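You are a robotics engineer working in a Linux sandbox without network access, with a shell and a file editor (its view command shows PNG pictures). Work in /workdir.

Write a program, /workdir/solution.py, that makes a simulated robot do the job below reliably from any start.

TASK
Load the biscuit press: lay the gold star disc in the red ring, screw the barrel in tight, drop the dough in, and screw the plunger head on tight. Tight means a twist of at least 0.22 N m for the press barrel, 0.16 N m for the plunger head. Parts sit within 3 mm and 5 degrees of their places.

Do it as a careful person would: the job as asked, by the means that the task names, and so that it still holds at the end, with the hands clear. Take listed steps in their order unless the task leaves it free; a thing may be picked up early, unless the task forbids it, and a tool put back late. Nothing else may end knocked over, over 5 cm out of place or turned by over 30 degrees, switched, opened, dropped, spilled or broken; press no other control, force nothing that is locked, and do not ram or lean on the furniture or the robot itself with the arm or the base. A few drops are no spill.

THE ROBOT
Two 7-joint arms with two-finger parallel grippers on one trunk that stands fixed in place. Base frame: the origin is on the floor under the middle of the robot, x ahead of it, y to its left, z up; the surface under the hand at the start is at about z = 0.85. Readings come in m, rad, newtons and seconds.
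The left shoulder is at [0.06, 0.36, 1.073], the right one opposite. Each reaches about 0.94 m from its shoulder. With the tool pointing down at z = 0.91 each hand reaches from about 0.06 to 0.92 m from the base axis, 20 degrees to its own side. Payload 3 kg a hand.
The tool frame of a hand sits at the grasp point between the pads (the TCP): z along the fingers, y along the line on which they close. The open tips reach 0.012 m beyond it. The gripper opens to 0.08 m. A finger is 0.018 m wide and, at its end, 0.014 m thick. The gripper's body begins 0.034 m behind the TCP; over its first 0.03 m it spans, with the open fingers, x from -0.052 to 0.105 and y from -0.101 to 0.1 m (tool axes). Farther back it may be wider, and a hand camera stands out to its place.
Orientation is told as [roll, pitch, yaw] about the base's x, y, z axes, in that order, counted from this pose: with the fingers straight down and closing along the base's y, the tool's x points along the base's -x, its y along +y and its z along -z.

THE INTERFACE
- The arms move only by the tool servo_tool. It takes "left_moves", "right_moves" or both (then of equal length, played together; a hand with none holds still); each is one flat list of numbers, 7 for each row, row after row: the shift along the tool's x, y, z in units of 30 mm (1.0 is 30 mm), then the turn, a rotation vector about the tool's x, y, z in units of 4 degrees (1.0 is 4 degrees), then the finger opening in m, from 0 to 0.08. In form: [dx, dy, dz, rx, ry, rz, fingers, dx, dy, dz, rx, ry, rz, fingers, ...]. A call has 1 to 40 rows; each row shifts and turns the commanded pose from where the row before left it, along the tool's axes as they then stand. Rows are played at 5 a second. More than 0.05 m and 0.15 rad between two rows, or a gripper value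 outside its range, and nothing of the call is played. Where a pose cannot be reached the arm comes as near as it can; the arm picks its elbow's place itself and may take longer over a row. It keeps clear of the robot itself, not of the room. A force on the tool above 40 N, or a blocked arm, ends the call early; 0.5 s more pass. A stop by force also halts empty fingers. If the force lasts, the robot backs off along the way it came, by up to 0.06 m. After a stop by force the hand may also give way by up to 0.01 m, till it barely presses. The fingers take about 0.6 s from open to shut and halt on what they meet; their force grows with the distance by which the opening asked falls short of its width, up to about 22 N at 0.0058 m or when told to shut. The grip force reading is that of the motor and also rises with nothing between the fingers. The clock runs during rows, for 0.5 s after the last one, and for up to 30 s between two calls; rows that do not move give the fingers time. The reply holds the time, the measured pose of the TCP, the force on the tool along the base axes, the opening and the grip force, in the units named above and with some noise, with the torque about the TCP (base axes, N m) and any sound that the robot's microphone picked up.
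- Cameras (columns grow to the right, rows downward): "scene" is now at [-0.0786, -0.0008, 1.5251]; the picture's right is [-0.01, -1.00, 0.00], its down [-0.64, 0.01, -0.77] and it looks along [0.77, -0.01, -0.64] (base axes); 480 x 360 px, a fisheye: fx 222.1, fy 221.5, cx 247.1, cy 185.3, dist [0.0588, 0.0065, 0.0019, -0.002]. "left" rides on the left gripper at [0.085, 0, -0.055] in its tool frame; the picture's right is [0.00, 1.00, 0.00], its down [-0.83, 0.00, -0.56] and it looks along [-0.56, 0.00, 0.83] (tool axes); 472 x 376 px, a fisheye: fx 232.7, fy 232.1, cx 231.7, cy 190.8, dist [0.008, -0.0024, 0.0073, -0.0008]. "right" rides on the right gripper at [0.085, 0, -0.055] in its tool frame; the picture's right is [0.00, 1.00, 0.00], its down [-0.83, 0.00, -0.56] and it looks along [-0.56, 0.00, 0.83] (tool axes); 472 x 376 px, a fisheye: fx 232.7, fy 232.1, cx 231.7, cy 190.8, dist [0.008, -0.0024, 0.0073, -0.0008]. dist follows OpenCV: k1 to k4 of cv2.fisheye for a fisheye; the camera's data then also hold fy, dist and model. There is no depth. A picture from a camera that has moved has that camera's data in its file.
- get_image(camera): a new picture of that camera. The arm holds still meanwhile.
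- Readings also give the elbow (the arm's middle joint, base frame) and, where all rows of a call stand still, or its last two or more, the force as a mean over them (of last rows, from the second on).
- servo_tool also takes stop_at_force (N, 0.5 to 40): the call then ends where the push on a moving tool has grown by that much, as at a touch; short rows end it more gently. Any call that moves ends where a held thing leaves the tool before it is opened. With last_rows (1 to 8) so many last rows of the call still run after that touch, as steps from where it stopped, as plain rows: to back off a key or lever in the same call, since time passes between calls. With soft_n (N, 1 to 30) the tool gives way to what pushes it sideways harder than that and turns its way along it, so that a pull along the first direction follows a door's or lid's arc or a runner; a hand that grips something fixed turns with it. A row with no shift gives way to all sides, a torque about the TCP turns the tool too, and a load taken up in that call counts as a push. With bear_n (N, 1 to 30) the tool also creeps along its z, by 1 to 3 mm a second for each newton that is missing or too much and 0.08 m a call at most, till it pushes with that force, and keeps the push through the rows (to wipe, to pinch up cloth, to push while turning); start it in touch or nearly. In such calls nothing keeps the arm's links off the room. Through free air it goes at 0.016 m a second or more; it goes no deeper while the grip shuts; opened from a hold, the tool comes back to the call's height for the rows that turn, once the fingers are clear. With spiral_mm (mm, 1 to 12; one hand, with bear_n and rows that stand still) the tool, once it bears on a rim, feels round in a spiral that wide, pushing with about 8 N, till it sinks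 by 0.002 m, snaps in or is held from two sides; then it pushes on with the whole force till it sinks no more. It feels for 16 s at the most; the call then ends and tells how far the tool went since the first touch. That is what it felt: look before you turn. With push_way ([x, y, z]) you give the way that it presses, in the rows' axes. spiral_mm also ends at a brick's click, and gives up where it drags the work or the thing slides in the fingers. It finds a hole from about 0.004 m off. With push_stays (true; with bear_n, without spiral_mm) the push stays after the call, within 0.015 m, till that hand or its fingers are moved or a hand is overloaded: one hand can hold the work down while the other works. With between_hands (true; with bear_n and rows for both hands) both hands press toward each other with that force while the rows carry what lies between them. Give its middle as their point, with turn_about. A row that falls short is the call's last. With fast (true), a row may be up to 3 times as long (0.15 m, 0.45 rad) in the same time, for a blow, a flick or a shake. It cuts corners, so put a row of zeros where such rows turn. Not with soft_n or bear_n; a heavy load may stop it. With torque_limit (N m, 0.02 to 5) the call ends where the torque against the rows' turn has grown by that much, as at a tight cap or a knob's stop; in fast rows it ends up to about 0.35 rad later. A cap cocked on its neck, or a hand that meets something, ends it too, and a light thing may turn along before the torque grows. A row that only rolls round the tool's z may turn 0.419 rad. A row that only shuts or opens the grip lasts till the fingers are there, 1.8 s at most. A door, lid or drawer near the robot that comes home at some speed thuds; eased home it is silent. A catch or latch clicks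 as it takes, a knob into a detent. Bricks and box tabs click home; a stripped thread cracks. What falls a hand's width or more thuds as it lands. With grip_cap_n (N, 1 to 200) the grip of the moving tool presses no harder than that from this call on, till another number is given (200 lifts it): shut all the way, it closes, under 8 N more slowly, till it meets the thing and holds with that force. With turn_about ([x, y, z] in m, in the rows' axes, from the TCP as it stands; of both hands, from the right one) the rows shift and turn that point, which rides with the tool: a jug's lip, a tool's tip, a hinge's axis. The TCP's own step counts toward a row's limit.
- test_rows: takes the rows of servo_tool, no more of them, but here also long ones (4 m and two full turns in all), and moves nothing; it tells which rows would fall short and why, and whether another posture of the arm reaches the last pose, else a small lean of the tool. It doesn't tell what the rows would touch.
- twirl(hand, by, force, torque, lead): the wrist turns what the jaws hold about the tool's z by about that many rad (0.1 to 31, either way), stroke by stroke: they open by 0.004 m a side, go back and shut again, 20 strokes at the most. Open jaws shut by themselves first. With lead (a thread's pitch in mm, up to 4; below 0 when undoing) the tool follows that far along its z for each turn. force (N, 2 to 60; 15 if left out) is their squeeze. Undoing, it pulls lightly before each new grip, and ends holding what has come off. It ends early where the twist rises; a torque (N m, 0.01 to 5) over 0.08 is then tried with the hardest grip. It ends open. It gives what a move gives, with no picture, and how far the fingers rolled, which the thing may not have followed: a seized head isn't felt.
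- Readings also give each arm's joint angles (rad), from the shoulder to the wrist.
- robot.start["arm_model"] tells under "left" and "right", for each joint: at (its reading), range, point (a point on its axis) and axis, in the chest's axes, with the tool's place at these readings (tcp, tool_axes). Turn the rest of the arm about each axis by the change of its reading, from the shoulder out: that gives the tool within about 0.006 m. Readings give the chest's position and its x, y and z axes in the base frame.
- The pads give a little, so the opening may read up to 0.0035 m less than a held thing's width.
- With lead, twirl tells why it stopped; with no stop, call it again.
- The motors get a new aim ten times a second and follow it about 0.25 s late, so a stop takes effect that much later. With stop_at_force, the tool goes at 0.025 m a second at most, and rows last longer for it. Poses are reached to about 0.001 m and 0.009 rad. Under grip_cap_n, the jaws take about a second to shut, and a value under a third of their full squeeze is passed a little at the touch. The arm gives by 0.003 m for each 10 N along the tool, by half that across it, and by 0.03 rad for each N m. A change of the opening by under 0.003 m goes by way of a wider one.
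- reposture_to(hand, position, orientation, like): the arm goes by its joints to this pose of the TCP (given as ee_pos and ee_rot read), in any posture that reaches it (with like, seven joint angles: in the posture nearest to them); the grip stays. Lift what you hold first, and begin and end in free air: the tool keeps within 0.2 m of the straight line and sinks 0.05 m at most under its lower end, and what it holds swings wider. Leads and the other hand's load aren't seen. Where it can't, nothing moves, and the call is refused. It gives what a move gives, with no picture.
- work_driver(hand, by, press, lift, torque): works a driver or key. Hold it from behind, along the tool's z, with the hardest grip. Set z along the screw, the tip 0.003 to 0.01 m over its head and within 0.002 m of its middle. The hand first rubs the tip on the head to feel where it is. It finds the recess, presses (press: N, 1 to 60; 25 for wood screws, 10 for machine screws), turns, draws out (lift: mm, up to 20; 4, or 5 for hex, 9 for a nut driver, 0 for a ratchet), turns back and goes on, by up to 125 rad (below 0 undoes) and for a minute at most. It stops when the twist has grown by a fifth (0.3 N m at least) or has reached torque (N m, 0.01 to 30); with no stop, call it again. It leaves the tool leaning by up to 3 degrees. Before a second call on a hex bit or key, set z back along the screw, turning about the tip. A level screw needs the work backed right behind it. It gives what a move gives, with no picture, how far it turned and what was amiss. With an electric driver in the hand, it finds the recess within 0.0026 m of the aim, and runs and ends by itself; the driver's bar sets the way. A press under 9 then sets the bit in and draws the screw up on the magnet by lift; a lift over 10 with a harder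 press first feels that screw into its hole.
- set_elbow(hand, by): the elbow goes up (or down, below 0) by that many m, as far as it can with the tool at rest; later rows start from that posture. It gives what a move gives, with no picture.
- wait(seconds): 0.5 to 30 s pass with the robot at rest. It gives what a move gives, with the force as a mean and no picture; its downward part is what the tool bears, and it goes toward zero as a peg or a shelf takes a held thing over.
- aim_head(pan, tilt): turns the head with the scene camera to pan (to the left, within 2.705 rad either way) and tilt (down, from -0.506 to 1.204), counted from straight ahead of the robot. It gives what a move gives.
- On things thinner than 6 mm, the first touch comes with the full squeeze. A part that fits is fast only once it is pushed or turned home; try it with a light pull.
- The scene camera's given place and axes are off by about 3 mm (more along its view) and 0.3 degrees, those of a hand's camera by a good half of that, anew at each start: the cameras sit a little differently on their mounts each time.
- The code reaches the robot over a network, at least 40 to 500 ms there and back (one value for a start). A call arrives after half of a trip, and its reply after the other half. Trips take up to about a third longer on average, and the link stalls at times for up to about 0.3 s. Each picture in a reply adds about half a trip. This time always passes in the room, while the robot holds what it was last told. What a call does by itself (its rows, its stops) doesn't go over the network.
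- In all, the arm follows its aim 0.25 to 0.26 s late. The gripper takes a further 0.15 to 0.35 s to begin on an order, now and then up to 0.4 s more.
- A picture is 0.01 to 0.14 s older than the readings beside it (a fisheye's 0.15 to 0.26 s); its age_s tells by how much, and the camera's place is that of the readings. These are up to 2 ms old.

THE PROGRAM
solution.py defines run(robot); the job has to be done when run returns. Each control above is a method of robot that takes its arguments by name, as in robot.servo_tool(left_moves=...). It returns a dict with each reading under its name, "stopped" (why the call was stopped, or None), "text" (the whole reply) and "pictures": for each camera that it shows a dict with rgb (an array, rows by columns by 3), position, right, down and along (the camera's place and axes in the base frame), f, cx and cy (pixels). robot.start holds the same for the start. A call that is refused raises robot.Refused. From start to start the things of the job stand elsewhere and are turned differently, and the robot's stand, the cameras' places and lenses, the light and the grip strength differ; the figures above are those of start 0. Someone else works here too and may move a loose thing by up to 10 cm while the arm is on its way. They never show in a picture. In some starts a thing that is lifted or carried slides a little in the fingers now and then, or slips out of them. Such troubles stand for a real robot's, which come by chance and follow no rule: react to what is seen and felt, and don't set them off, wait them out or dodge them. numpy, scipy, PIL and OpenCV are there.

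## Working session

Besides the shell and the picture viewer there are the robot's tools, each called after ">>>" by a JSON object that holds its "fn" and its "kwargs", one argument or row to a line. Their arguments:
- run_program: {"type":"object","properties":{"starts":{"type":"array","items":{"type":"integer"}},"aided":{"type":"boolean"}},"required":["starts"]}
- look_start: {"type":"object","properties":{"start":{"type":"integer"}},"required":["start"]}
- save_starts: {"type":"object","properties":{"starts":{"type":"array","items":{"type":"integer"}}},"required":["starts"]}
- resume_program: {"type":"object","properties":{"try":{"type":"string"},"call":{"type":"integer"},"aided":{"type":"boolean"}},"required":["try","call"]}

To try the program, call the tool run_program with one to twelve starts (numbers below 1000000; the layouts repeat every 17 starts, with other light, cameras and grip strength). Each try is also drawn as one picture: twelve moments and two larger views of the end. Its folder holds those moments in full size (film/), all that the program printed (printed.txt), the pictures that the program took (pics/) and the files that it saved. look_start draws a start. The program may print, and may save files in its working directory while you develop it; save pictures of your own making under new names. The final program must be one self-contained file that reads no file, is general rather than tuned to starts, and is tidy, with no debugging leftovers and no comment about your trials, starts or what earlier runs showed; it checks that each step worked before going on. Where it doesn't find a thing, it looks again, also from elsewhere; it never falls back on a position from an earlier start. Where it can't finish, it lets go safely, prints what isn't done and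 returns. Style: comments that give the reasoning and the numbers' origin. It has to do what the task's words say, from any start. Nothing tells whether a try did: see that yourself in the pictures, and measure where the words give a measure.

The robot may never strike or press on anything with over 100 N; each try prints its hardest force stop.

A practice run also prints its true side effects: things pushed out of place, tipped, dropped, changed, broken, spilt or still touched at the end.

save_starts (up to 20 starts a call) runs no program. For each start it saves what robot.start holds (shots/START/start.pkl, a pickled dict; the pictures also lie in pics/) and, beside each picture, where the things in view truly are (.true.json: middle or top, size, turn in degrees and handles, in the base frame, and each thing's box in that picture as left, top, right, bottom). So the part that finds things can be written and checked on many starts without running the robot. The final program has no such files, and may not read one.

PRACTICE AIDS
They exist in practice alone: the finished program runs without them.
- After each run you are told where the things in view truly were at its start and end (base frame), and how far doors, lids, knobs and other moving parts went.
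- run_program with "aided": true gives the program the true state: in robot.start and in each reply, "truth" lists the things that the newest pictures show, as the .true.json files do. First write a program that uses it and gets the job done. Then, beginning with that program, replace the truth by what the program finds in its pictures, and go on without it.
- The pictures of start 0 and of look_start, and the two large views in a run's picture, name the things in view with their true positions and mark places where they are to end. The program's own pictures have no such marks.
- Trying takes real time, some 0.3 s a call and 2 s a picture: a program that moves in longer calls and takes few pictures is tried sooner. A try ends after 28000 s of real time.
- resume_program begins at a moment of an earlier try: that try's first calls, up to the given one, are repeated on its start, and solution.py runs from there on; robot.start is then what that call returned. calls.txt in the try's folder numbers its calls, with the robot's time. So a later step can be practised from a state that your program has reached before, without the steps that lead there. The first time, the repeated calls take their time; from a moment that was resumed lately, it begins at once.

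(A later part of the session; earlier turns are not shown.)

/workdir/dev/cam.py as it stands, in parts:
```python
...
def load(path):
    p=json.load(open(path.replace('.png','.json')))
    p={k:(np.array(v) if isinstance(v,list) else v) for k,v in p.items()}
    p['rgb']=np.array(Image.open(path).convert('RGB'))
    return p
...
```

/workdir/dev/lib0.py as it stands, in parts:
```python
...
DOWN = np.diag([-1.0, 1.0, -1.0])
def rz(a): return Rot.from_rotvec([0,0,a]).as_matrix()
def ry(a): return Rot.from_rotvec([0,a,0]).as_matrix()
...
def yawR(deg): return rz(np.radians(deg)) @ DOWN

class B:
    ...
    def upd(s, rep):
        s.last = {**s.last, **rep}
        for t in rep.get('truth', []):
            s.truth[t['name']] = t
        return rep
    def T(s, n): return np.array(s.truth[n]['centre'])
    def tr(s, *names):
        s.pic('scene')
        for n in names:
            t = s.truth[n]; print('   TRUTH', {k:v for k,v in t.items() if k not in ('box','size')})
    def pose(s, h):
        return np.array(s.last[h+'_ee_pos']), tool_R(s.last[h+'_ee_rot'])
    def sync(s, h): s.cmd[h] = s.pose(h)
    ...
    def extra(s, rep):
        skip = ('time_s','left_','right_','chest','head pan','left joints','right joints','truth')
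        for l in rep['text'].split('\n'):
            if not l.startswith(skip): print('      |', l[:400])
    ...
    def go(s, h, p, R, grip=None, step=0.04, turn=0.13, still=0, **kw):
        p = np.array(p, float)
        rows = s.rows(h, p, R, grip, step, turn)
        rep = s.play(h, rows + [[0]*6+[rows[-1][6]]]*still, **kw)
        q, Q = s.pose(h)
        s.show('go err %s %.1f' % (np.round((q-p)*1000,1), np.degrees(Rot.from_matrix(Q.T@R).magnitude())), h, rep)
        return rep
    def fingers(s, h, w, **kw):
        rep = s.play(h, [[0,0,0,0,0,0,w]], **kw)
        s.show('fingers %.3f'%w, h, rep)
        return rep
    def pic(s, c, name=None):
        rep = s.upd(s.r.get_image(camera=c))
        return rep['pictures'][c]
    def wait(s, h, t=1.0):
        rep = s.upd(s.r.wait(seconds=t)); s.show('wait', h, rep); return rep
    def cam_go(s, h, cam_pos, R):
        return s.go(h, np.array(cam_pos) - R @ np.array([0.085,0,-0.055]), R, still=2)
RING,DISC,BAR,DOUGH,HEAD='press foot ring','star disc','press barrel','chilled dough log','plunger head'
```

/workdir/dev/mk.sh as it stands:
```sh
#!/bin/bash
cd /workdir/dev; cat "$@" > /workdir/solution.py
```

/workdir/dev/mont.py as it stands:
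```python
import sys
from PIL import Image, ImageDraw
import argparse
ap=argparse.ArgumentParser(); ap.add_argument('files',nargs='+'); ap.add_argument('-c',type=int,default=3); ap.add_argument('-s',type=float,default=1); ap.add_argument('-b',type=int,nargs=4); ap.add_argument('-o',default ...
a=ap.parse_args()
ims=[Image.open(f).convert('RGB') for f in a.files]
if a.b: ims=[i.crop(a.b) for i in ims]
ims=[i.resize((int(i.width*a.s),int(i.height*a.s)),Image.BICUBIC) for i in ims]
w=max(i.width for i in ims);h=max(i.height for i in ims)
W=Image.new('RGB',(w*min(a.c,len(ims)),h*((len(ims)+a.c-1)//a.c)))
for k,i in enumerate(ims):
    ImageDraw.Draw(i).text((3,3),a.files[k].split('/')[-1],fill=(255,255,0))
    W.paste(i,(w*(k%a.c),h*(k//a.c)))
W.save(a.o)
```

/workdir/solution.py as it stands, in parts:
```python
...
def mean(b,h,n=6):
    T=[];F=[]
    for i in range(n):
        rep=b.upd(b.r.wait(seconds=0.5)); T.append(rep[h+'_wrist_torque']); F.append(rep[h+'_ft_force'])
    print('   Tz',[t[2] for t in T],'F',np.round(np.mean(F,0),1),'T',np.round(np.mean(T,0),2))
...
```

>>> {"fn": "resume_program", "kwargs": {
  "try": "007_start0",
  "call": 129,
  "aided": true
}}

```text
start 0: the program ran to its end; ended at 299 s after 48 calls; force stops 1, the hardest at 40 N; side effects: press barrel is still touched; picture: runs/008_start0/film.png
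truly, at the start (base frame, m): press foot ring middle [0.621, 0.069, 0.863], turned -72.0 degrees; star disc middle [0.644, 0.274, 0.873], turned -89.0 degrees; chilled dough log middle [0.717, -0.154, 0.885], turned -179.0 degrees; press barrel middle [0.559, -0.193, 0.905], turned -160.0 degrees; plunger head middle [0.746, -0.034, 0.902], turned 75.0 degrees; ribbon disc middle [0.645, 0.202, 0.873], turned -89.0 degrees; disc stand middle [0.644, 0.274, 0.861], turned -89.0 degrees; flower disc middle [0.643, 0.346, 0.873], turned -89.0 degrees; dough dish middle [0.568, -0.035, 0.857], turned -90.0 degrees
truly, at the end (base frame, m): press foot ring middle [0.638, 0.076, 0.864], turned -152.0 degrees; chilled dough log middle [0.717, -0.154, 0.885], turned -179.0 degrees; press barrel middle [0.638, 0.076, 0.92], turned 110.0 degrees; plunger head middle [0.746, -0.034, 0.902], turned 75.0 degrees; ribbon disc middle [0.645, 0.202, 0.873], turned -89.0 degrees; dough dish middle [0.568, -0.035, 0.857], turned -90.0 degrees; disc stand middle [0.644, 0.274, 0.861], turned -89.0 degrees; flower disc middle [0.643, 0.346, 0.873], turned -89.0 degrees; tapered steel bowl middle [0.91, -0.03, 0.88], turned -90.0 degrees; drying cloth middle [0.902, 0.239, 0.851]
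   Tz [-0.02, -0.02, -0.02, -0.02, 0.0, 0.04] F [-0.6  0.3  0.2] T [-0.03  0.05 -0.01]
      | stops so far: 1, the hardest at 40 N
turn 28 0.50 r [0.6341, 0.0785, 0.9408] [-0.2 -1.4 68.3] F [-0.5, -3.5, 27.0] T [-0.32, 0.17, 0.32] w 0.0552 21.3 t 236.2
   Tz [0.2, 0.17, 0.12, 0.13, 0.09, 0.09] F [-0.2 -3.6 27. ] T [-0.29  0.22  0.13]
   ring -89.0 [0.635, 0.079, 0.863] bar 176.0 rel 265.0
      | stops so far: 1, the hardest at 40 N
turn 28 0.40 r [0.6348, 0.0782, 0.9409] [-0.1 -1.4 53.5] F [0.6, -2.7, 27.4] T [-0.36, 0.32, 0.29] w 0.0552 22.0 t 248.5
   Tz [0.21, 0.17, 0.17, 0.13, 0.13, 0.12] F [ 1.2 -3.  26.3] T [-0.32  0.27  0.16]
   ring -103.0 [0.635, 0.079, 0.863] bar 161.0 rel 264.0
      | stops so far: 1, the hardest at 40 N
turn 28 0.35 r [0.6352, 0.0786, 0.9409] [-0.1 -1.4 38.6] F [0.6, -1.6, 27.3] T [-0.35, 0.04, 0.36] w 0.0552 21.4 t 262.3
   Tz [0.25, 0.19, 0.17, 0.13, 0.11, 0.13] F [ 1.2 -1.4 27.8] T [-0.36  0.05  0.16]
   ring -117.0 [0.636, 0.079, 0.863] bar 146.0 rel 263.0
      | stops so far: 1, the hardest at 40 N
turn 28 0.30 r [0.6366, 0.0773, 0.9407] [ 0.  -1.4 23.5] F [4.6, -2.1, 26.6] T [-0.64, 0.02, 0.29] w 0.0552 21.6 t 275.8
   Tz [0.19, 0.12, 0.11, 0.13, 0.16, 0.07] F [ 3.1 -1.8 28. ] T [-0.63  0.06  0.13]
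   ring -131.0 [0.637, 0.078, 0.863] bar 131.0 rel 262.0
      | stops so far: 1, the hardest at 40 N
turn 28 0.27 r [0.6371, 0.077, 0.9407] [ 0.1 -1.4  8.5] F [4.1, -3.9, 27.3] T [-0.93, 0.06, 0.29] w 0.0552 22.2 t 287.9
   Tz [0.19, 0.18, 0.12, 0.07, 0.11, 0.12] F [ 4.3 -3.8 28.2] T [-0.92  0.07  0.13]
   ring -146.0 [0.638, 0.077, 0.864] bar 116.0 rel 262.0
      | stops so far: 1, the hardest at 40 N
      | stopped in row 13 (right hand): the torque grew by the amount asked; the commanded pose is now the measured one
turn 28 0.24 r [0.6372, 0.0759, 0.9407] [ 0.  -1.2  1.9] F [0.2, -0.1, 1.1] T [-0.14, 0.1, -0.05] w 0.0552 21.9 t 298.7
   ring -152.0 [0.638, 0.076, 0.864] bar 110.0 rel 262.0
```

```bash
cd /workdir/dev; tail -1 ../runs/008_start0/calls.txt; cat > e3.py <<'EOF'
def run(robot):
    b = B(robot); h='right'
    def rel():
        b.pic('scene'); return (b.truth[BAR]['yaw']-b.truth[RING]['yaw'])%360, b.truth[RING]['yaw']
    def seq(F,deg,n):
        out=[]
        for i in range(n):
            rep=b.upd(robot.servo_tool(right_moves=[0,0,0,0,0,deg/8,0]*2+[0,0,0,0,0,0,0]*(i==0)*4,bear_n=F))
            out.append((rel(),rep['right_wrist_torque'][2],rep['right_ft_force'][2]))
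        print(F,deg,' '.join('%d/%d:%.2f(%d)'%(o[0][0],o[0][1],o[1],o[2]) for o in out), 'mean %.3f'%np.mean([o[1] for o in out[1:]]))
    seq(28,0,1)
    seq(28,-2,10)
    seq(28,-6,12)
    seq(28,6,8)
    seq(8,-6,8)
    seq(8,6,8)
    seq(28,6,2)
    seq(28,2,20)
EOF
./mk.sh lib0.py e3.py
```

```text
177 298.8 s get_image
```

>>> {"fn": "resume_program", "kwargs": {
  "try": "008_start0",
  "call": 177,
  "aided": true
}}

```text
start 0: the program ran to its end; ended at 387 s after 138 calls; force stops 0; side effects: press barrel is still touched; picture: runs/009_start0/film.png
truly, at the start (base frame, m): press foot ring middle [0.621, 0.069, 0.863], turned -72.0 degrees; star disc middle [0.644, 0.274, 0.873], turned -89.0 degrees; chilled dough log middle [0.717, -0.154, 0.885], turned -179.0 degrees; press barrel middle [0.559, -0.193, 0.905], turned -160.0 degrees; plunger head middle [0.746, -0.034, 0.902], turned 75.0 degrees; ribbon disc middle [0.645, 0.202, 0.873], turned -89.0 degrees; disc stand middle [0.644, 0.274, 0.861], turned -89.0 degrees; flower disc middle [0.643, 0.346, 0.873], turned -89.0 degrees; dough dish middle [0.568, -0.035, 0.857], turned -90.0 degrees
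truly, at the end (base frame, m): press foot ring middle [0.641, 0.077, 0.863], turned -156.0 degrees; chilled dough log middle [0.717, -0.154, 0.885], turned -179.0 degrees; press barrel middle [0.641, 0.077, 0.92], turned 107.0 degrees; plunger head middle [0.746, -0.034, 0.902], turned 75.0 degrees; ribbon disc middle [0.645, 0.202, 0.873], turned -89.0 degrees; dough dish middle [0.568, -0.035, 0.857], turned -90.0 degrees; disc stand middle [0.644, 0.274, 0.861], turned -89.0 degrees; flower disc middle [0.643, 0.346, 0.873], turned -89.0 degrees; tapered steel bowl middle [0.91, -0.03, 0.88], turned -90.0 degrees; drying cloth middle [0.902, 0.239, 0.851]
  return _methods._mean(a, axis=axis, dtype=dtype,
  ret = ret.dtype.type(ret / rcount)
28 0 262/-148:0.00(27) mean nan
28 -2 262/-146:-0.22(28) 262/-144:-0.23(27) 263/-143:-0.26(27) 263/-141:-0.30(27) 263/-139:-0.23(26) 263/-137:-0.25(28) 263/-135:-0.30(27) 263/-133:-0.33(28) 263/-131:-0.27(26) 264/-130:-0.30(28) mean -0.274
28 -6 263/-123:-0.16(29) 264/-118:-0.34(27) 264/-112:-0.30(29) 264/-106:-0.35(28) 264/-100:-0.18(27) 264/-94:-0.23(28) 265/-89:-0.32(28) 264/-82:-0.23(29) 264/-77:-0.25(26) 265/-71:-0.27(27) 264/-65:-0.32(28) 265/-60:-0.30(28) mean -0.281
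28 6 265/-65:0.03(28) 265/-71:0.18(28) 265/-77:0.32(29) 264/-82:0.37(27) 264/-88:0.31(26) 264/-94:0.29(28) 264/-100:0.29(27) 264/-106:0.27(27) mean 0.290
8 -6 264/-100:-0.05(9) 264/-94:-0.13(8) 265/-89:-0.08(7) 264/-83:-0.07(8) 265/-77:-0.06(8) 264/-71:-0.13(9) 265/-65:-0.10(7) 265/-59:-0.09(7) mean -0.094
8 6 265/-65:0.05(6) 265/-71:0.11(7) 264/-76:0.12(7) 265/-83:0.06(6) 265/-89:0.08(8) 265/-95:0.14(8) 265/-101:0.08(6) 265/-107:0.06(8) mean 0.093
28 6 264/-112:0.11(29) 264/-118:0.29(27) mean 0.290
28 2 264/-120:0.22(27) 264/-121:0.28(28) 264/-123:0.22(26) 264/-125:0.24(27) 264/-127:0.25(27) 263/-129:0.25(28) 264/-131:0.28(27) 263/-133:0.30(27) 263/-135:0.26(29) 263/-137:0.25(28) 263/-139:0.26(27) 263/-141:0.32(29) 263/-142:0.26(28) 263/-144:0.31(28) 263/-146:0.33(29) 262/-148:0.27(27) 262/-150:0.34(27) 262/-152:0.22(26) 263/-154:0.28(27) 263/-156:0.30(27) mean 0.275
```

```bash
cd /workdir/dev; cat > kin.py <<'EOF'
import numpy as np, pickle
from scipy.spatial.transform import Rotation as Rot
np.set_printoptions(suppress=True,precision=3)
from lib0 import DOWN,rz,ry,rx,yawR
class Arm:
    def __init__(s,start,h):
        m=start['arm_model'][h]; s.at=np.array(m['at']); s.rng=np.array(m['range']); c=np.array(start['chest position'])
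        s.pt=np.array(m['point'])+c; s.ax=np.array(m['axis']); s.ax/=np.linalg.norm(s.ax,axis=1)[:,None]; s.tcp=np.array(m['tcp'])+c; s.R=np.array(m['tool_axes']).T
    def fk(s,q):
        R=np.eye(3);t=np.zeros(3);P=[];A=[]
        for i in range(7):
            p=R@s.pt[i]+t;a=R@s.ax[i];P.append(p);A.append(a)
            D=Rot.from_rotvec(a*(q[i]-s.at[i])).as_matrix(); R=D@R; t=D@(t-p)+p
        return R@s.tcp+t,R@s.R,np.array(P),np.array(A)
    def ik(s,p,R,q,it=30):
        q=np.array(q,float)
        for _ in range(it):
            x,Q,P,A=s.fk(q); e=np.r_[p-x,0.3*Rot.from_matrix(R@Q.T).as_rotvec()]
            if np.linalg.norm(e)<1e-4: break
            J=np.vstack([np.cross(A,x-P).T,0.3*A.T]); q=np.clip(q+J.T@np.linalg.solve(J@J.T+1e-4*np.eye(6),e),s.rng[:,0],s.rng[:,1])
        return q,np.linalg.norm(e)
    def track(s,q,p1,R1,n=20):
        p0,R0,_,_=s.fk(q); rv=Rot.from_matrix(R0.T@R1).as_rotvec()
        for i in range(1,n+1): q,e=s.ik(p0+(p1-p0)*i/n,R0@Rot.from_rotvec(rv*i/n).as_matrix(),q)
        return q,e
if __name__=='__main__':
    st=pickle.load(open('../shots/0/start.pkl','rb'))
    a=Arm(st,'left')
    for W in ([0.62,0.07,0.95],[0.55,0,0.95]):
      for az in (-45,-70,-90,-110):
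        for up in (1,0):
            R=rz(np.radians(az))@(ry(-np.radians(80))@rz(np.pi*up)@DOWN)
            q,e=a.track(a.at,np.array(W),R); x,Q,P,A=a.fk(q)
            print(W,az,'x',Q[:,0],'q',q,round(e,4),'wrist',P[5],'elb',P[3])
EOF
python3 kin.py; tail -1 ../runs/009_start0/calls.txt
```

```text
[0.62, 0.07, 0.95] -45 x [ 0.123 -0.123  0.985] q [0.232 0.301 0.166 2.28  2.635 0.866 0.221] 0.0 wrist [0.473 0.19  1.07 ] elb [0.224 0.307 1.351]
[0.62, 0.07, 0.95] -45 x [-0.123  0.123 -0.985] q [ 0.842  0.324 -0.444  2.299  2.664  0.947 -2.769] 0.0 wrist [0.463 0.181 1.067] elb [0.2   0.256 1.349]
[0.62, 0.07, 0.95] -70 x [ 0.059 -0.163  0.985] q [0.103 0.378 0.177 2.186 1.99  1.045 0.503] 0.0 wrist [0.515 0.234 1.062] elb [0.25  0.326 1.337]
[0.62, 0.07, 0.95] -70 x [-0.059  0.163 -0.985] q [ 0.513  0.382 -0.254  2.199  2.06   1.165 -2.586] 0.0 wrist [0.511 0.233 1.06 ] elb [0.237 0.284 1.337]
[0.62, 0.07, 0.95] -90 x [ 0.    -0.174  0.985] q [0.035 0.494 0.174 2.015 1.568 1.252 0.649] 0.0 wrist [0.567 0.262 1.055] elb [0.28  0.338 1.313]
[0.62, 0.07, 0.95] -90 x [ 0.     0.174 -0.985] q [ 0.365  0.495 -0.193  2.016  1.675  1.388 -2.487] 0.0 wrist [0.566 0.262 1.055] elb [0.272 0.296 1.313]
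[0.62, 0.07, 0.95] -110 x [-0.059 -0.163  0.985] q [0.007 0.652 0.179 1.754 1.233 1.499 0.749] 0.0 wrist [0.63  0.272 1.049] elb [0.316 0.343 1.275]
[0.62, 0.07, 0.95] -110 x [ 0.059  0.163 -0.985] q [ 0.249  0.649 -0.114  1.746  1.359  1.62  -2.42 ] 0.0 wrist [0.631 0.271 1.051] elb [0.311 0.306 1.275]
[0.55, 0, 0.95] -45 x [ 0.111 -0.136  0.984] q [0.36  0.244 0.227 2.369 2.862 0.863 0.076] 0.0085 wrist [0.412 0.129 1.072] elb [0.198 0.288 1.36 ]
[0.55, 0, 0.95] -45 x [-0.167  0.196 -0.966] q [ 2.516 -1.487 -1.845  2.514 -0.089 -0.576 -1.405] 0.1919 wrist [0.321 0.104 0.976] elb [0.363 0.481 1.077]
[0.55, 0, 0.95] -70 x [ 0.059 -0.163  0.985] q [0.233 0.298 0.232 2.308 2.206 0.983 0.391] 0.0 wrist [0.454 0.167 1.066] elb [0.22  0.302 1.352]
[0.55, 0, 0.95] -70 x [-0.059  0.163 -0.985] q [ 0.747  0.299 -0.292  2.324  2.256  1.089 -2.674] 0.0 wrist [0.448 0.165 1.063] elb [0.2   0.263 1.352]
[0.55, 0, 0.95] -90 x [ 0.    -0.174  0.985] q [0.147 0.393 0.232 2.177 1.738 1.155 0.561] 0.0 wrist [0.503 0.191 1.059] elb [0.25  0.313 1.334]
[0.55, 0, 0.95] -90 x [ 0.     0.174 -0.985] q [ 0.569  0.391 -0.217  2.184  1.828  1.292 -2.555] 0.0 wrist [0.501 0.191 1.058] elb [0.234 0.27  1.334]
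[0.55, 0, 0.95] -110 x [-0.059 -0.163  0.985] q [0.103 0.531 0.232 1.963 1.354 1.369 0.679] 0.0 wrist [0.564 0.199 1.053] elb [0.286 0.317 1.305]
[0.55, 0, 0.95] -110 x [ 0.059  0.163 -0.985] q [ 0.431  0.525 -0.137  1.958  1.476  1.51  -2.48 ] 0.0 wrist [0.565 0.199 1.054] elb [0.273 0.275 1.306]
315 387.1 s get_image
```

```bash
cd /workdir/dev; cat > e4.py <<'EOF'
def side(az,tilt): return rz(np.radians(az))@(ry(-np.radians(90-tilt))@rz(np.pi)@DOWN)
def run(robot):
    b = B(robot); h='right'
    def rel():
        b.pic('scene'); return (b.truth[BAR]['yaw']-b.truth[RING]['yaw'])%360, b.truth[RING]['yaw']
    p,R=b.pose(h)
    b.go(h,p+[0,0,0.04],R,still=2); b.sync(h)
    p,R=b.pose(h)
    b.go(h,[0.62,0.0,1.04],yawR(0),still=2); b.tr(RING,BAR)
    r=b.T(RING)
    S=side(-80,8)
    b.go('left',[0.6,0.25,1.1],yawR(90))
    b.go('left',r-0.12*S[:,2]+[0,0,0.05],S,still=2); b.pic('left'); b.pic('scene')
    b.go('left',r-0.06*S[:,2],S,still=2); b.pic('left'); b.pic('scene')
    b.go('left',r-0.005*S[:,2],S,step=0.01,still=2,stop_at_force=5); b.pic('left'); b.pic('scene')
    print(b.last['left_joint angles'])
    b.fingers('left',0.0); b.wait(h); b.tr(RING,BAR)
    def seq(deg,n):
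        out=[]
        for i in range(n):
            rep=b.upd(robot.servo_tool(right_moves=[0,0,0,0,0,deg/4,0]))
            b.extra(rep)
            out.append((rel(),rep['right_wrist_torque'][2],rep['left_wrist_torque'][2]))
        print(deg,' '.join('%d/%d:%.2f(%.2f)'%(o[0][0],o[0][1],o[1],o[2]) for o in out))
    seq(-1,12)
    seq(-3,8)
    seq(3,5)
    seq(1,20)
EOF
./mk.sh lib0.py e4.py
```

```text
(no output)
```

>>> {"fn": "resume_program", "kwargs": {
  "try": "009_start0",
  "call": 315,
  "aided": true
}}

```text
start 0: the program ran to its end; ended at 452 s after 106 calls; force stops 0; side effects: press barrel is still touched; picture: runs/010_start0/film.png
truly, at the start (base frame, m): press foot ring middle [0.621, 0.069, 0.863], turned -72.0 degrees; star disc middle [0.644, 0.274, 0.873], turned -89.0 degrees; chilled dough log middle [0.717, -0.154, 0.885], turned -179.0 degrees; press barrel middle [0.559, -0.193, 0.905], turned -160.0 degrees; plunger head middle [0.746, -0.034, 0.902], turned 75.0 degrees; ribbon disc middle [0.645, 0.202, 0.873], turned -89.0 degrees; disc stand middle [0.644, 0.274, 0.861], turned -89.0 degrees; flower disc middle [0.643, 0.346, 0.873], turned -89.0 degrees; dough dish middle [0.568, -0.035, 0.857], turned -90.0 degrees
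truly, at the end (base frame, m): press foot ring middle [0.618, -0.002, 0.962], turned -154.0 degrees; chilled dough log middle [0.717, -0.154, 0.885], turned -179.0 degrees; press barrel middle [0.619, -0.002, 1.018], turned 109.0 degrees; plunger head middle [0.746, -0.034, 0.902], turned 75.0 degrees; dough dish middle [0.568, -0.035, 0.857], turned -90.0 degrees; disc stand middle [0.644, 0.274, 0.861], turned -89.0 degrees; flower disc middle [0.643, 0.346, 0.873], turned -89.0 degrees; tapered steel bowl middle [0.91, -0.03, 0.88], turned -90.0 degrees; drying cloth middle [0.902, 0.239, 0.851]
 far: 1, the hardest at 40 N
      | stops so far: 1, the hardest at 40 N
-1 262/-154:-0.02(-0.01) 262/-153:0.03(0.02) 262/-152:0.01(0.02) 262/-151:-0.03(-0.02) 262/-150:0.02(0.00) 262/-149:0.01(-0.02) 262/-148:0.01(-0.03) 262/-147:-0.01(0.03) 262/-146:0.01(0.03) 262/-145:-0.01(0.03) 262/-144:0.00(-0.02) 262/-143:-0.01(-0.01)
      | stops so far: 1, the hardest at 40 N
      | stops so far: 1, the hardest at 40 N
      | stops so far: 1, the hardest at 40 N
      | stops so far: 1, the hardest at 40 N
      | stops so far: 1, the hardest at 40 N
      | stops so far: 1, the hardest at 40 N
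      | stops so far: 1, the hardest at 40 N
      | stops so far: 1, the hardest at 40 N
-3 262/-140:0.02(0.00) 262/-137:0.02(0.00) 263/-134:0.00(-0.02) 263/-131:0.00(-0.01) 263/-128:0.00(0.02) 262/-125:0.00(-0.01) 262/-122:0.02(0.01) 262/-119:-0.02(0.01)
      | stops so far: 1, the hardest at 40 N
      | stops so far: 1, the hardest at 40 N
      | stops so far: 1, the hardest at 40 N
      | stops so far: 1, the hardest at 40 N
      | stops so far: 1, the hardest at 40 N
3 263/-122:0.00(-0.01) 263/-125:-0.02(0.02) 263/-128:0.01(0.00) 263/-131:-0.01(-0.02) 263/-134:0.01(-0.03)
      | stops so far: 1, the hardest at 40 N
      | stops so far: 1, the hardest at 40 N
      | stops so far: 1, the hardest at 40 N
      | stops so far: 1, the hardest at 40 N
      | stops so far: 1, the hardest at 40 N
      | stops so far: 1, the hardest at 40 N
      | stops so far: 1, the hardest at 40 N
      | stops so far: 1, the hardest at 40 N
      | stops so far: 1, the hardest at 40 N
      | stops so far: 1, the hardest at 40 N
      | stops so far: 1, the hardest at 40 N
      | stops so far: 1, the hardest at 40 N
      | stops so far: 1, the hardest at 40 N
      | stops so far: 1, the hardest at 40 N
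      | stops so far: 1, the hardest at 40 N
      | stops so far: 1, the hardest at 40 N
      | stops so far: 1, the hardest at 40 N
      | stops so far: 1, the hardest at 40 N
      | stops so far: 1, the hardest at 40 N
      | stops so far: 1, the hardest at 40 N
1 263/-135:-0.02(0.01) 263/-136:0.00(0.01) 263/-137:0.04(0.00) 263/-138:-0.04(0.00) 263/-139:-0.01(0.02) 263/-140:0.00(-0.02) 263/-141:-0.02(0.00) 263/-142:0.02(0.03) 263/-143:0.00(0.01) 263/-144:0.01(0.00) 262/-145:-0.02(-0.04) 262/-146:0.01(0.01) 262/-147:0.03(0.03) 262/-148:0.01(0.05) 262/-149:0.02(0.02) 262/-150:-0.06(-0.02) 263/-151:-0.01(0.03) 263/-152:-0.02(0.01) 263/-153:0.01(0.00) 263/-154:0.01(0.01)
```

```bash
cd /workdir; sed -i "s/skip = ('time_s',/skip = ('stops so far','time_s',/" dev/lib0.py; grep -v "stops so far" runs/010_start0/printed.txt | cut -c1-330 | head -18; python3 dev/mont.py $(ls runs/010_start0/pics/*.png | head -12 | tail -8) -c 4
```

```text
go err [ -3.4   0.1 -18.9] 0.7 r [0.6376, 0.0766, 0.9618] [ 0.5 -1.4 -1.7] F [0.3, -0.3, -1.4] T [0.02, 0.01, 0.03] w 0.0552 21.5 t 388.6
go err [-1.2 -1.  -0.3] 0.1 r [0.6188, -0.001, 1.0397] [-0.1  0.  -0.1] F [-1.2, -0.3, -1.3] T [0.04, 0.02, -0.03] w 0.0552 21.3 t 390.3
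   TRUTH {'name': 'press foot ring', 'centre': [0.618, -0.001, 0.962], 'yaw': -155.0, 'tilt': 1, 'foot_top_z': [0.948, 0.977]}
   TRUTH {'name': 'press barrel', 'centre': [0.619, -0.001, 1.019], 'yaw': 108.0, 'tilt': 1, 'foot_top_z': [0.963, 1.074]}
go err [0.7 0.4 0.3] 0.2 l [0.6007, 0.2504, 1.1003] [ 0.1  0.1 90.2] F [0.1, -0.2, 0.5] T [0.04, 0.04, -0.02] w 0.0801 0.0 t 393.7
go err [ 0.4 -0.3 -0.6] 0.2 l [0.5978, 0.1157, 1.0281] [ -0.1  81.9 100.1] F [0.0, 0.2, -0.5] T [0.03, 0.02, 0.01] w 0.0801 0.1 t 397.1
go err [-0.5  1.3 -0.6] 0.2 l [0.6072, 0.0588, 0.9698] [  0.   81.9 100.2] F [0.5, -0.3, 0.2] T [-0.06, 0.02, -0.04] w 0.0801 0.1 t 399.1
      | stopped in row 2 (left hand): the force on the tool changed by as much as was asked; the commanded pose now lies on the row's line, as far along as the tool got
go err [-7.7 46.9  6.4] 0.2 l [0.6094, 0.0508, 0.9691] [  0.4  82.1 100.6] F [-0.3, 0.3, -1.3] T [-0.13, 0.01, -0.01] w 0.0801 0.1 t 400.8
[0.009, 0.396, 0.274, 2.14, 1.805, 1.124, 0.574]
fingers 0.000 l [0.609, 0.0508, 0.9691] [  0.   82.1 100.1] F [0.2, 1.2, -0.2] T [0.0, 0.01, -0.02] w 0.0 5.2 t 405.2
wait r [0.6192, -0.0014, 1.0399] [-0.1  0.  -0.1] F [0.5, 0.2, -3.1] T [-0.02, -0.01, -0.06] w 0.0552 21.8 t 406.8
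   TRUTH {'name': 'press foot ring', 'centre': [0.618, -0.001, 0.963], 'yaw': -155.0, 'tilt': 1, 'foot_top_z': [0.948, 0.977]}
   TRUTH {'name': 'press barrel', 'centre': [0.62, -0.001, 1.019], 'yaw': 108.0, 'tilt': 1, 'foot_top_z': [0.963, 1.075]}
-1 262/-154:-0.02(-0.01) 262/-153:0.03(0.02) 262/-152:0.01(0.02) 262/-151:-0.03(-0.02) 262/-150:0.02(0.00) 262/-149:0.01(-0.02) 262/-148:0.01(-0.03) 262/-147:-0.01(0.03) 262/-146:0.01(0.03) 262/-145:-0.01(0.03) 262/-144:0.00(-0.02) 262/-143:-0.01(-0.01)
-3 262/-140:0.02(0.00) 262/-137:0.02(0.00) 263/-134:0.00(-0.02) 263/-131:0.00(-0.01) 263/-128:0.00(0.02) 262/-125:0.00(-0.01) 262/-122:0.02(0.01) 262/-119:-0.02(0.01)
3 263/-122:0.00(-0.01) 263/-125:-0.02(0.02) 263/-128:0.01(0.00) 263/-131:-0.01(-0.02) 263/-134:0.01(-0.03)
1 263/-135:-0.02(0.01) 263/-136:0.00(0.01) 263/-137:0.04(0.00) 263/-138:-0.04(0.00) 263/-139:-0.01(0.02) 263/-140:0.00(-0.02) 263/-141:-0.02(0.00) 263/-142:0.02(0.03) 263/-143:0.00(0.01) 263/-144:0.01(0.00) 262/-145:-0.02(-0.04) 262/-146:0.01(0.01) 262/-147:0.03(0.03) 262/-148:0.01(0.05) 262/-149:0.02(0.02) 262/-150:-0.06(-0.02)
```

View /tmp/m.png

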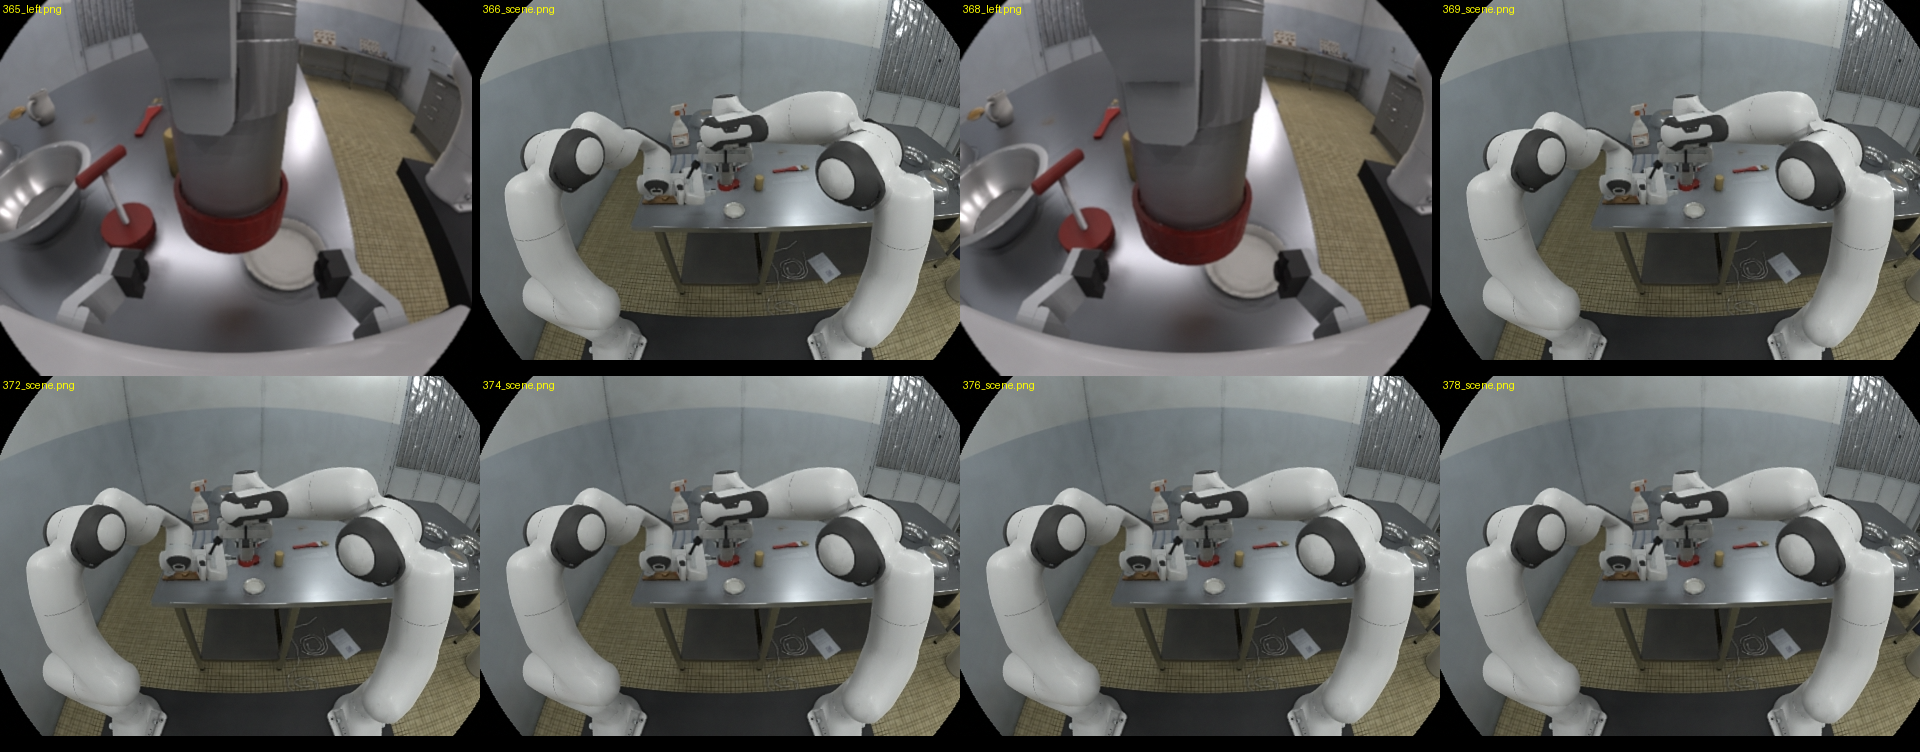

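```bash
cd /workdir/dev; python3 - <<'EOF'
s=open('e4.py').read()
s=s.replace("@rz(np.pi)@DOWN","@DOWN").replace("[0.62,0.0,1.04]","[0.62,0.0,1.1]").replace("[0.6,0.25,1.1],yawR(90)","[0.6,0.25,1.15],yawR(-80)")
open('e4.py','w').write(s)
EOF
./mk.sh lib0.py e4.py
```

```text
(no output)
```

>>> {"fn": "resume_program", "kwargs": {
  "try": "009_start0",
  "call": 315,
  "aided": true
}}

```text
start 0: the program ran to its end; ended at 452 s after 106 calls; force stops 0; side effects: press ring is still touched; press barrel is still touched; picture: runs/011_start0/film.png
truly, at the start (base frame, m): press foot ring middle [0.621, 0.069, 0.863], turned -72.0 degrees; star disc middle [0.644, 0.274, 0.873], turned -89.0 degrees; chilled dough log middle [0.717, -0.154, 0.885], turned -179.0 degrees; press barrel middle [0.559, -0.193, 0.905], turned -160.0 degrees; plunger head middle [0.746, -0.034, 0.902], turned 75.0 degrees; ribbon disc middle [0.645, 0.202, 0.873], turned -89.0 degrees; disc stand middle [0.644, 0.274, 0.861], turned -89.0 degrees; flower disc middle [0.643, 0.346, 0.873], turned -89.0 degrees; dough dish middle [0.568, -0.035, 0.857], turned -90.0 degrees
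truly, at the end (base frame, m): press foot ring middle [0.618, 0.001, 1.023], turned -162.0 degrees; star disc middle [0.617, 0.001, 1.023], turned 178.0 degrees; chilled dough log middle [0.717, -0.154, 0.885], turned -179.0 degrees; press barrel middle [0.619, 0.001, 1.08], turned 104.0 degrees; plunger head middle [0.746, -0.034, 0.902], turned 75.0 degrees; dough dish middle [0.568, -0.035, 0.857], turned -90.0 degrees; ribbon disc middle [0.645, 0.202, 0.873], turned -89.0 degrees; disc stand middle [0.644, 0.274, 0.861], turned -89.0 degrees; tapered steel bowl middle [0.91, -0.03, 0.88], turned -90.0 degrees; flower disc middle [0.643, 0.346, 0.873], turned -89.0 degrees
9617] [ 0.5 -1.4 -1.7] F [0.2, -0.3, -1.4] T [0.02, 0.01, 0.03] w 0.0552 21.5 t 388.6
go err [-1.1 -0.8  1.2] 0.3 r [0.6189, -0.0008, 1.1012] [-0.2  0.2 -0.1] F [-1.1, -0.3, -1.4] T [0.04, 0.02, -0.03] w 0.0552 21.3 t 390.5
   TRUTH {'name': 'press foot ring', 'centre': [0.618, -0.001, 1.024], 'yaw': -155.0, 'tilt': 1, 'foot_top_z': [1.009, 1.038]}
   TRUTH {'name': 'press barrel', 'centre': [0.619, -0.001, 1.08], 'yaw': 108.0, 'tilt': 1, 'foot_top_z': [1.024, 1.136]}
go err [ 0.8 -0.1  0. ] 0.2 l [0.6008, 0.2499, 1.15] [  0.1   0.  -80.2] F [0.0, -0.2, 0.3] T [0.04, 0.03, -0.01] w 0.0801 0.0 t 393.6
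go err [-0.5 -0.1 -0. ] 0.3 l [0.5969, 0.1159, 1.0907] [  0.6 -81.8 -80.4] F [0.2, 0.2, 0.3] T [0.0, -0.03, -0.02] w 0.0801 0.1 t 397.0
go err [-1.   1.1 -0.1] 0.3 l [0.6067, 0.0586, 1.0323] [  0.6 -81.8 -80.4] F [0.6, -0.3, -0.9] T [0.02, -0.01, 0.01] w 0.0801 0.1 t 398.9
go err [-0.6  0.5 -0.7] 0.3 l [0.6165, 0.0044, 1.024] [  0.6 -81.8 -80.4] F [-0.1, 0.1, 1.2] T [-0.02, 0.0, 0.0] w 0.0801 0.0 t 402.6
[0.323, 0.318, 0.037, 2.082, 1.878, 1.1, -2.44]
fingers 0.000 l [0.6168, 0.0043, 1.0241] [  0.6 -81.8 -80.4] F [-0.5, 0.6, 0.6] T [-0.05, 0.06, -0.03] w 0.0656 10.6 t 404.5
wait r [0.619, -0.0006, 1.101] [-0.2  0.2 -0.1] F [0.9, -0.2, -1.4] T [0.0, 0.07, -0.03] w 0.0552 21.7 t 406.1
   TRUTH {'name': 'press foot ring', 'centre': [0.618, -0.001, 1.024], 'yaw': -155.0, 'tilt': 1, 'foot_top_z': [1.009, 1.038]}
   TRUTH {'name': 'press barrel', 'centre': [0.619, -0.001, 1.08], 'yaw': 108.0, 'tilt': 1, 'foot_top_z': [1.024, 1.136]}
-1 263/-154:-0.32(0.35) 263/-153:-0.33(0.39) 263/-152:-0.40(0.39) 262/-151:-0.36(0.41) 262/-150:-0.33(0.37) 263/-149:-0.34(0.35) 263/-149:-0.44(0.41) 264/-149:-0.41(0.45) 263/-149:-0.23(0.22) 263/-149:-0.15(0.19) 263/-149:-0.04(0.08) 264/-149:-0.31(0.33)
-3 265/-149:-0.45(0.42) 268/-149:-0.23(0.22) 271/-149:-0.10(0.10) 276/-150:-0.03(0.07) 279/-150:-0.03(0.04) 282/-150:-0.02(0.00) 285/-150:0.00(0.03) 288/-150:-0.01(0.06)
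3 285/-150:0.03(0.01) 282/-150:0.02(-0.04) 279/-150:0.03(0.00) 276/-150:0.02(0.01) 273/-150:0.06(-0.05)
1 272/-150:0.10(-0.07) 271/-150:0.13(-0.14) 271/-151:0.18(-0.14) 270/-151:0.16(-0.15) 270/-152:0.18(-0.16) 269/-152:0.21(-0.18) 269/-153:0.19(-0.19) 269/-154:0.18(-0.14) 269/-155:0.13(-0.14) 268/-155:0.24(-0.22) 268/-156:0.11(-0.17) 268/-157:0.13(-0.12) 268/-158:0.10(-0.12) 267/-158:0.20(-0.24) 267/-159:0.23(-0.24) 266/-159:0.32(-0.28) 266/-160:0.32(-0.32) 266/-160:0.36(-0.33) 266/-161:0.34(-0.32) 266/-162:0.38(-0.36)
```

```bash
cd /workdir
cd dev; cat > e5.py <<'EOF'
def run(robot):
    b = B(robot); h='right'
    p,R=b.pose(h)
    b.cmd[h]=(p-[0,0,0.018],R)
    b.go(h,p,R); b.fingers(h,0.08); b.go(h,p+[0,0,0.1],yawR(0),still=2); b.sync(h)
    b.tr(BAR,DOUGH)
    R=yawR(90)
    for _ in range(2):
        c=b.T(DOUGH); b.go(h,[c[0],c[1],1.02],R,still=2); b.tr(DOUGH)
    b.go(h,[c[0],c[1],0.917],R,step=0.02,still=1); b.fingers(h,0.0,grip_cap_n=10); b.pic(h)
    b.go(h,[c[0],c[1],1.06],R,still=3); b.tr(DOUGH,BAR); c=b.T(BAR)
    b.go(h,[c[0],c[1],1.06],R,still=2); b.pic(h)
    b.go(h,[c[0],c[1],0.992],R,step=0.01,still=2,stop_at_force=4); b.pic(h); b.tr(DOUGH)
    b.fingers(h,0.06); b.pic(h); b.go(h,[c[0],c[1],1.03],R,grip=0.08,still=2); b.pic(h)
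    b.go(h,[c[0]+0.07*0,c[1]+0.08,1.08],R,still=2); b.pic(h); b.tr(DOUGH,BAR)
    R=yawR(b.truth[HEAD]['yaw'])
    for _ in range(2):
        c=b.T(HEAD); b.go(h,[c[0],c[1],1.05],R,still=2); b.tr(HEAD)
    b.pic(h)
    b.go(h,[c[0],c[1],0.95],R,step=0.02,still=1); b.pic(h); b.fingers(h,0.0,grip_cap_n=200); b.pic(h)
    b.go(h,[c[0],c[1],1.10],R,still=3); b.tr(HEAD,BAR); c=b.T(BAR)
    b.go(h,[c[0],c[1],1.10],R,still=2); b.pic(h); b.tr(HEAD)
    S=rz(np.radians(-80))@ry(-np.radians(56))@rz(np.pi)@DOWN
    b.go('left',[0.55,0.3,1.15],yawR(90)); b.cam_go('left',[c[0]-0.03,c[1]+0.17,1.08],rz(np.radians(-80))@ry(-np.radians(110))@rz(np.pi)@DOWN); b.pic('left')
    b.go(h,[c[0],c[1],1.06],R,step=0.002,stop_at_force=4); b.pic(h); b.pic('left'); b.tr(HEAD,BAR)
EOF
./mk.sh lib0.py e5.py
```

```text
(no output)
```

>>> {"fn": "resume_program", "kwargs": {
  "try": "009_start0",
  "call": 315,
  "aided": true
}}

```text
start 0: the program ran to its end; ended at 440 s after 46 calls; force stops 0; side effects: press head is still touched; picture: runs/012_start0/film.png
truly, at the start (base frame, m): press foot ring middle [0.621, 0.069, 0.863], turned -72.0 degrees; star disc middle [0.644, 0.274, 0.873], turned -89.0 degrees; chilled dough log middle [0.717, -0.154, 0.885], turned -179.0 degrees; press barrel middle [0.559, -0.193, 0.905], turned -160.0 degrees; plunger head middle [0.746, -0.034, 0.902], turned 75.0 degrees; ribbon disc middle [0.645, 0.202, 0.873], turned -89.0 degrees; disc stand middle [0.644, 0.274, 0.861], turned -89.0 degrees; flower disc middle [0.643, 0.346, 0.873], turned -89.0 degrees; dough dish middle [0.568, -0.035, 0.857], turned -90.0 degrees
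truly, at the end (base frame, m): press foot ring middle [0.638, 0.076, 0.864], turned -156.0 degrees; press barrel middle [0.638, 0.076, 0.92], turned 106.0 degrees; plunger head middle [0.638, 0.076, 1.025], turned 75.0 degrees; ribbon disc middle [0.645, 0.202, 0.873], turned -89.0 degrees; disc stand middle [0.644, 0.274, 0.861], turned -89.0 degrees; dough dish middle [0.568, -0.035, 0.857], turned -90.0 degrees; drying cloth middle [0.902, 0.239, 0.851]; tapered steel bowl middle [0.91, -0.03, 0.88], turned -90.0 degrees
.02, 0.0, 0.02] w 0.0797 0.0 t 414.8
   TRUTH {'name': 'chilled dough log', 'centre': [0.639, 0.077, 0.9], 'yaw': -179.0, 'tilt': 0, 'foot_top_z': [0.865, 0.935]}
   TRUTH {'name': 'press barrel', 'centre': [0.638, 0.077, 0.92], 'yaw': 106.0, 'tilt': 0, 'foot_top_z': [0.865, 0.975]}
go err [ 2.8 -0.4  1.5] 0.2 r [0.7488, -0.0344, 1.0515] [ 0.1 -0.1 75.1] F [0.0, -0.9, -0.2] T [0.0, 0.01, -0.02] w 0.0797 0.0 t 417.4
   TRUTH {'name': 'plunger head', 'centre': [0.746, -0.034, 0.902], 'yaw': 75.0, 'tilt': 0, 'foot_top_z': [0.85, 0.955]}
go err [ 2.9 -0.5  1.5] 0.2 r [0.7489, -0.0345, 1.0515] [ 0.1 -0.1 75.1] F [-1.3, 0.3, 0.3] T [0.03, 0.01, -0.01] w 0.0797 0.0 t 418.7
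   TRUTH {'name': 'plunger head', 'centre': [0.746, -0.034, 0.902], 'yaw': 75.0, 'tilt': 0, 'foot_top_z': [0.85, 0.955]}
go err [ 0.7  0.1 -1. ] 0.2 r [0.7467, -0.0339, 0.949] [ 0.1 -0.1 75.1] F [0.8, 1.1, -0.7] T [0.0, 0.01, 0.01] w 0.0797 0.1 t 421.1
fingers 0.000 r [0.7467, -0.0338, 0.949] [ 0.  -0.1 75.1] F [0.8, -0.3, 0.4] T [0.01, -0.03, 0.0] w 0.0135 21.5 t 423.1
go err [ 1.8  1.7 -0.6] 0.2 r [0.7478, -0.0323, 1.0994] [ 0.1 -0.1 75.1] F [-0.8, 0.8, -1.2] T [0.0, 0.0, 0.0] w 0.0135 22.0 t 425.3
   TRUTH {'name': 'plunger head', 'centre': [0.747, -0.033, 1.053], 'yaw': 75.0, 'tilt': 0, 'foot_top_z': [1.0, 1.106]}
   TRUTH {'name': 'press barrel', 'centre': [0.638, 0.077, 0.92], 'yaw': 106.0, 'tilt': 0, 'foot_top_z': [0.865, 0.975]}
go err [ 2.1 -1.1 -0.1] 0.2 r [0.6401, 0.0759, 1.0999] [ 0.1 -0.1 75.1] F [-0.6, 0.1, -0.7] T [0.0, 0.03, 0.02] w 0.0135 22.2 t 427.3
   TRUTH {'name': 'plunger head', 'centre': [0.64, 0.075, 1.053], 'yaw': 75.0, 'tilt': 0, 'foot_top_z': [1.001, 1.106]}
go err [ 1.  -0.2  0.9] 0.4 l [0.551, 0.2998, 1.1509] [ 0.   0.2 90.3] F [0.2, -0.1, 0.0] T [0.02, -0.02, -0.02] w 0.0801 0.1 t 430.9
go err [1.1 0.4 0.2] 0.1 l [0.6231, 0.1679, 1.0191] [-179.7   70.   -79.6] F [0.1, -0.3, -0.1] T [-0.03, -0.03, -0.01] w 0.0801 0.0 t 434.9
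      | stopped in row 18 (right hand): the force on the tool changed by as much as was asked; the commanded pose now lies on the row's line, as far along as the tool got
go err [ 0.5  0.  11.1] 0.2 r [0.6385, 0.077, 1.0711] [ 0.  -0.1 75.1] F [-1.5, -0.4, -0.3] T [-0.01, -0.06, 0.03] w 0.0135 22.0 t 439.3
   TRUTH {'name': 'plunger head', 'centre': [0.638, 0.076, 1.025], 'yaw': 75.0, 'tilt': 0, 'foot_top_z': [0.972, 1.077]}
   TRUTH {'name': 'press barrel', 'centre': [0.638, 0.076, 0.92], 'yaw': 106.0, 'tilt': 0, 'foot_top_z': [0.865, 0.975]}
```

```bash
cd /workdir; grep -v "stops so far" runs/012_start0/printed.txt | cut -c1-200 | sed -n '10,22p'; python3 dev/mont.py $(ls runs/012_start0/pics/*.png | grep -v scene | grep -v 000_ | tail -14 | head -14 | sed -n '2,13p') -c 4; tail -1 runs/012_start0/calls.txt;  python3 dev/mont.py $(ls runs/012_start0/pics/*left.png | tail -2) -s 2 -o /tmp/m2.png
```

```text
go err [ 1.7 -0.1  0. ] 0.2 r [0.7187, -0.1541, 0.917] [ 0.1 -0.2 90. ] F [0.1, -0.1, -0.1] T [-0.03, -0.03, 0.02] w 0.0803 0.1 t 398.2
fingers 0.000 r [0.7186, -0.1541, 0.917] [ 0.  -0.2 90. ] F [-0.1, 0.5, -0.5] T [0.02, -0.04, -0.01] w 0.0416 8.3 t 401.2
go err [ 1.1 -0.1 -0.6] 0.2 r [0.7181, -0.1541, 1.0594] [ 0.1 -0.2 90. ] F [0.0, -1.1, -1.7] T [-0.02, 0.01, 0.05] w 0.0416 8.4 t 403.4
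   TRUTH {'name': 'chilled dough log', 'centre': [0.718, -0.154, 1.028], 'yaw': -179.0, 'tilt': 0, 'foot_top_z': [0.993, 1.063]}
   TRUTH {'name': 'press barrel', 'centre': [0.638, 0.077, 0.92], 'yaw': 106.0, 'tilt': 0, 'foot_top_z': [0.865, 0.975]}
go err [ 1.7 -0.4  1. ] 0.2 r [0.6397, 0.0766, 1.061] [ 0.1 -0.2 90. ] F [0.6, -0.3, -0.4] T [-0.01, 0.03, -0.01] w 0.0416 8.4 t 405.9
go err [1.2 0.4 1.4] 0.2 r [0.6392, 0.0774, 0.9934] [ 0.1 -0.2 90. ] F [0.1, 0.0, 0.0] T [0.01, 0.02, -0.04] w 0.0416 8.2 t 409.9
   TRUTH {'name': 'chilled dough log', 'centre': [0.639, 0.077, 0.962], 'yaw': -179.0, 'tilt': 0, 'foot_top_z': [0.926, 0.997]}
fingers 0.060 r [0.6392, 0.0775, 0.9935] [ 0.1 -0.2 90. ] F [0.1, -0.5, 0.8] T [-0.01, -0.03, 0.01] w 0.0598 0.2 t 411.2
go err [1.3 0.5 1.6] 0.2 r [0.6393, 0.0775, 1.0316] [ 0.  -0.2 90. ] F [0.6, 0.2, 0.4] T [-0.01, 0.03, -0.04] w 0.0797 0.1 t 412.6
go err [-0.4 -1.8  2.3] 0.2 r [0.6376, 0.1552, 1.0823] [ 0.1 -0.1 90. ] F [-0.6, 0.1, -0.1] T [0.02, 0.0, 0.02] w 0.0797 0.0 t 414.8
   TRUTH {'name': 'chilled dough log', 'centre': [0.639, 0.077, 0.9], 'yaw': -179.0, 'tilt': 0, 'foot_top_z': [0.865, 0.935]}
   TRUTH {'name': 'press barrel', 'centre': [0.638, 0.077, 0.92], 'yaw': 106.0, 'tilt': 0, 'foot_top_z': [0.865, 0.975]}
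361 439.7 s get_image
```

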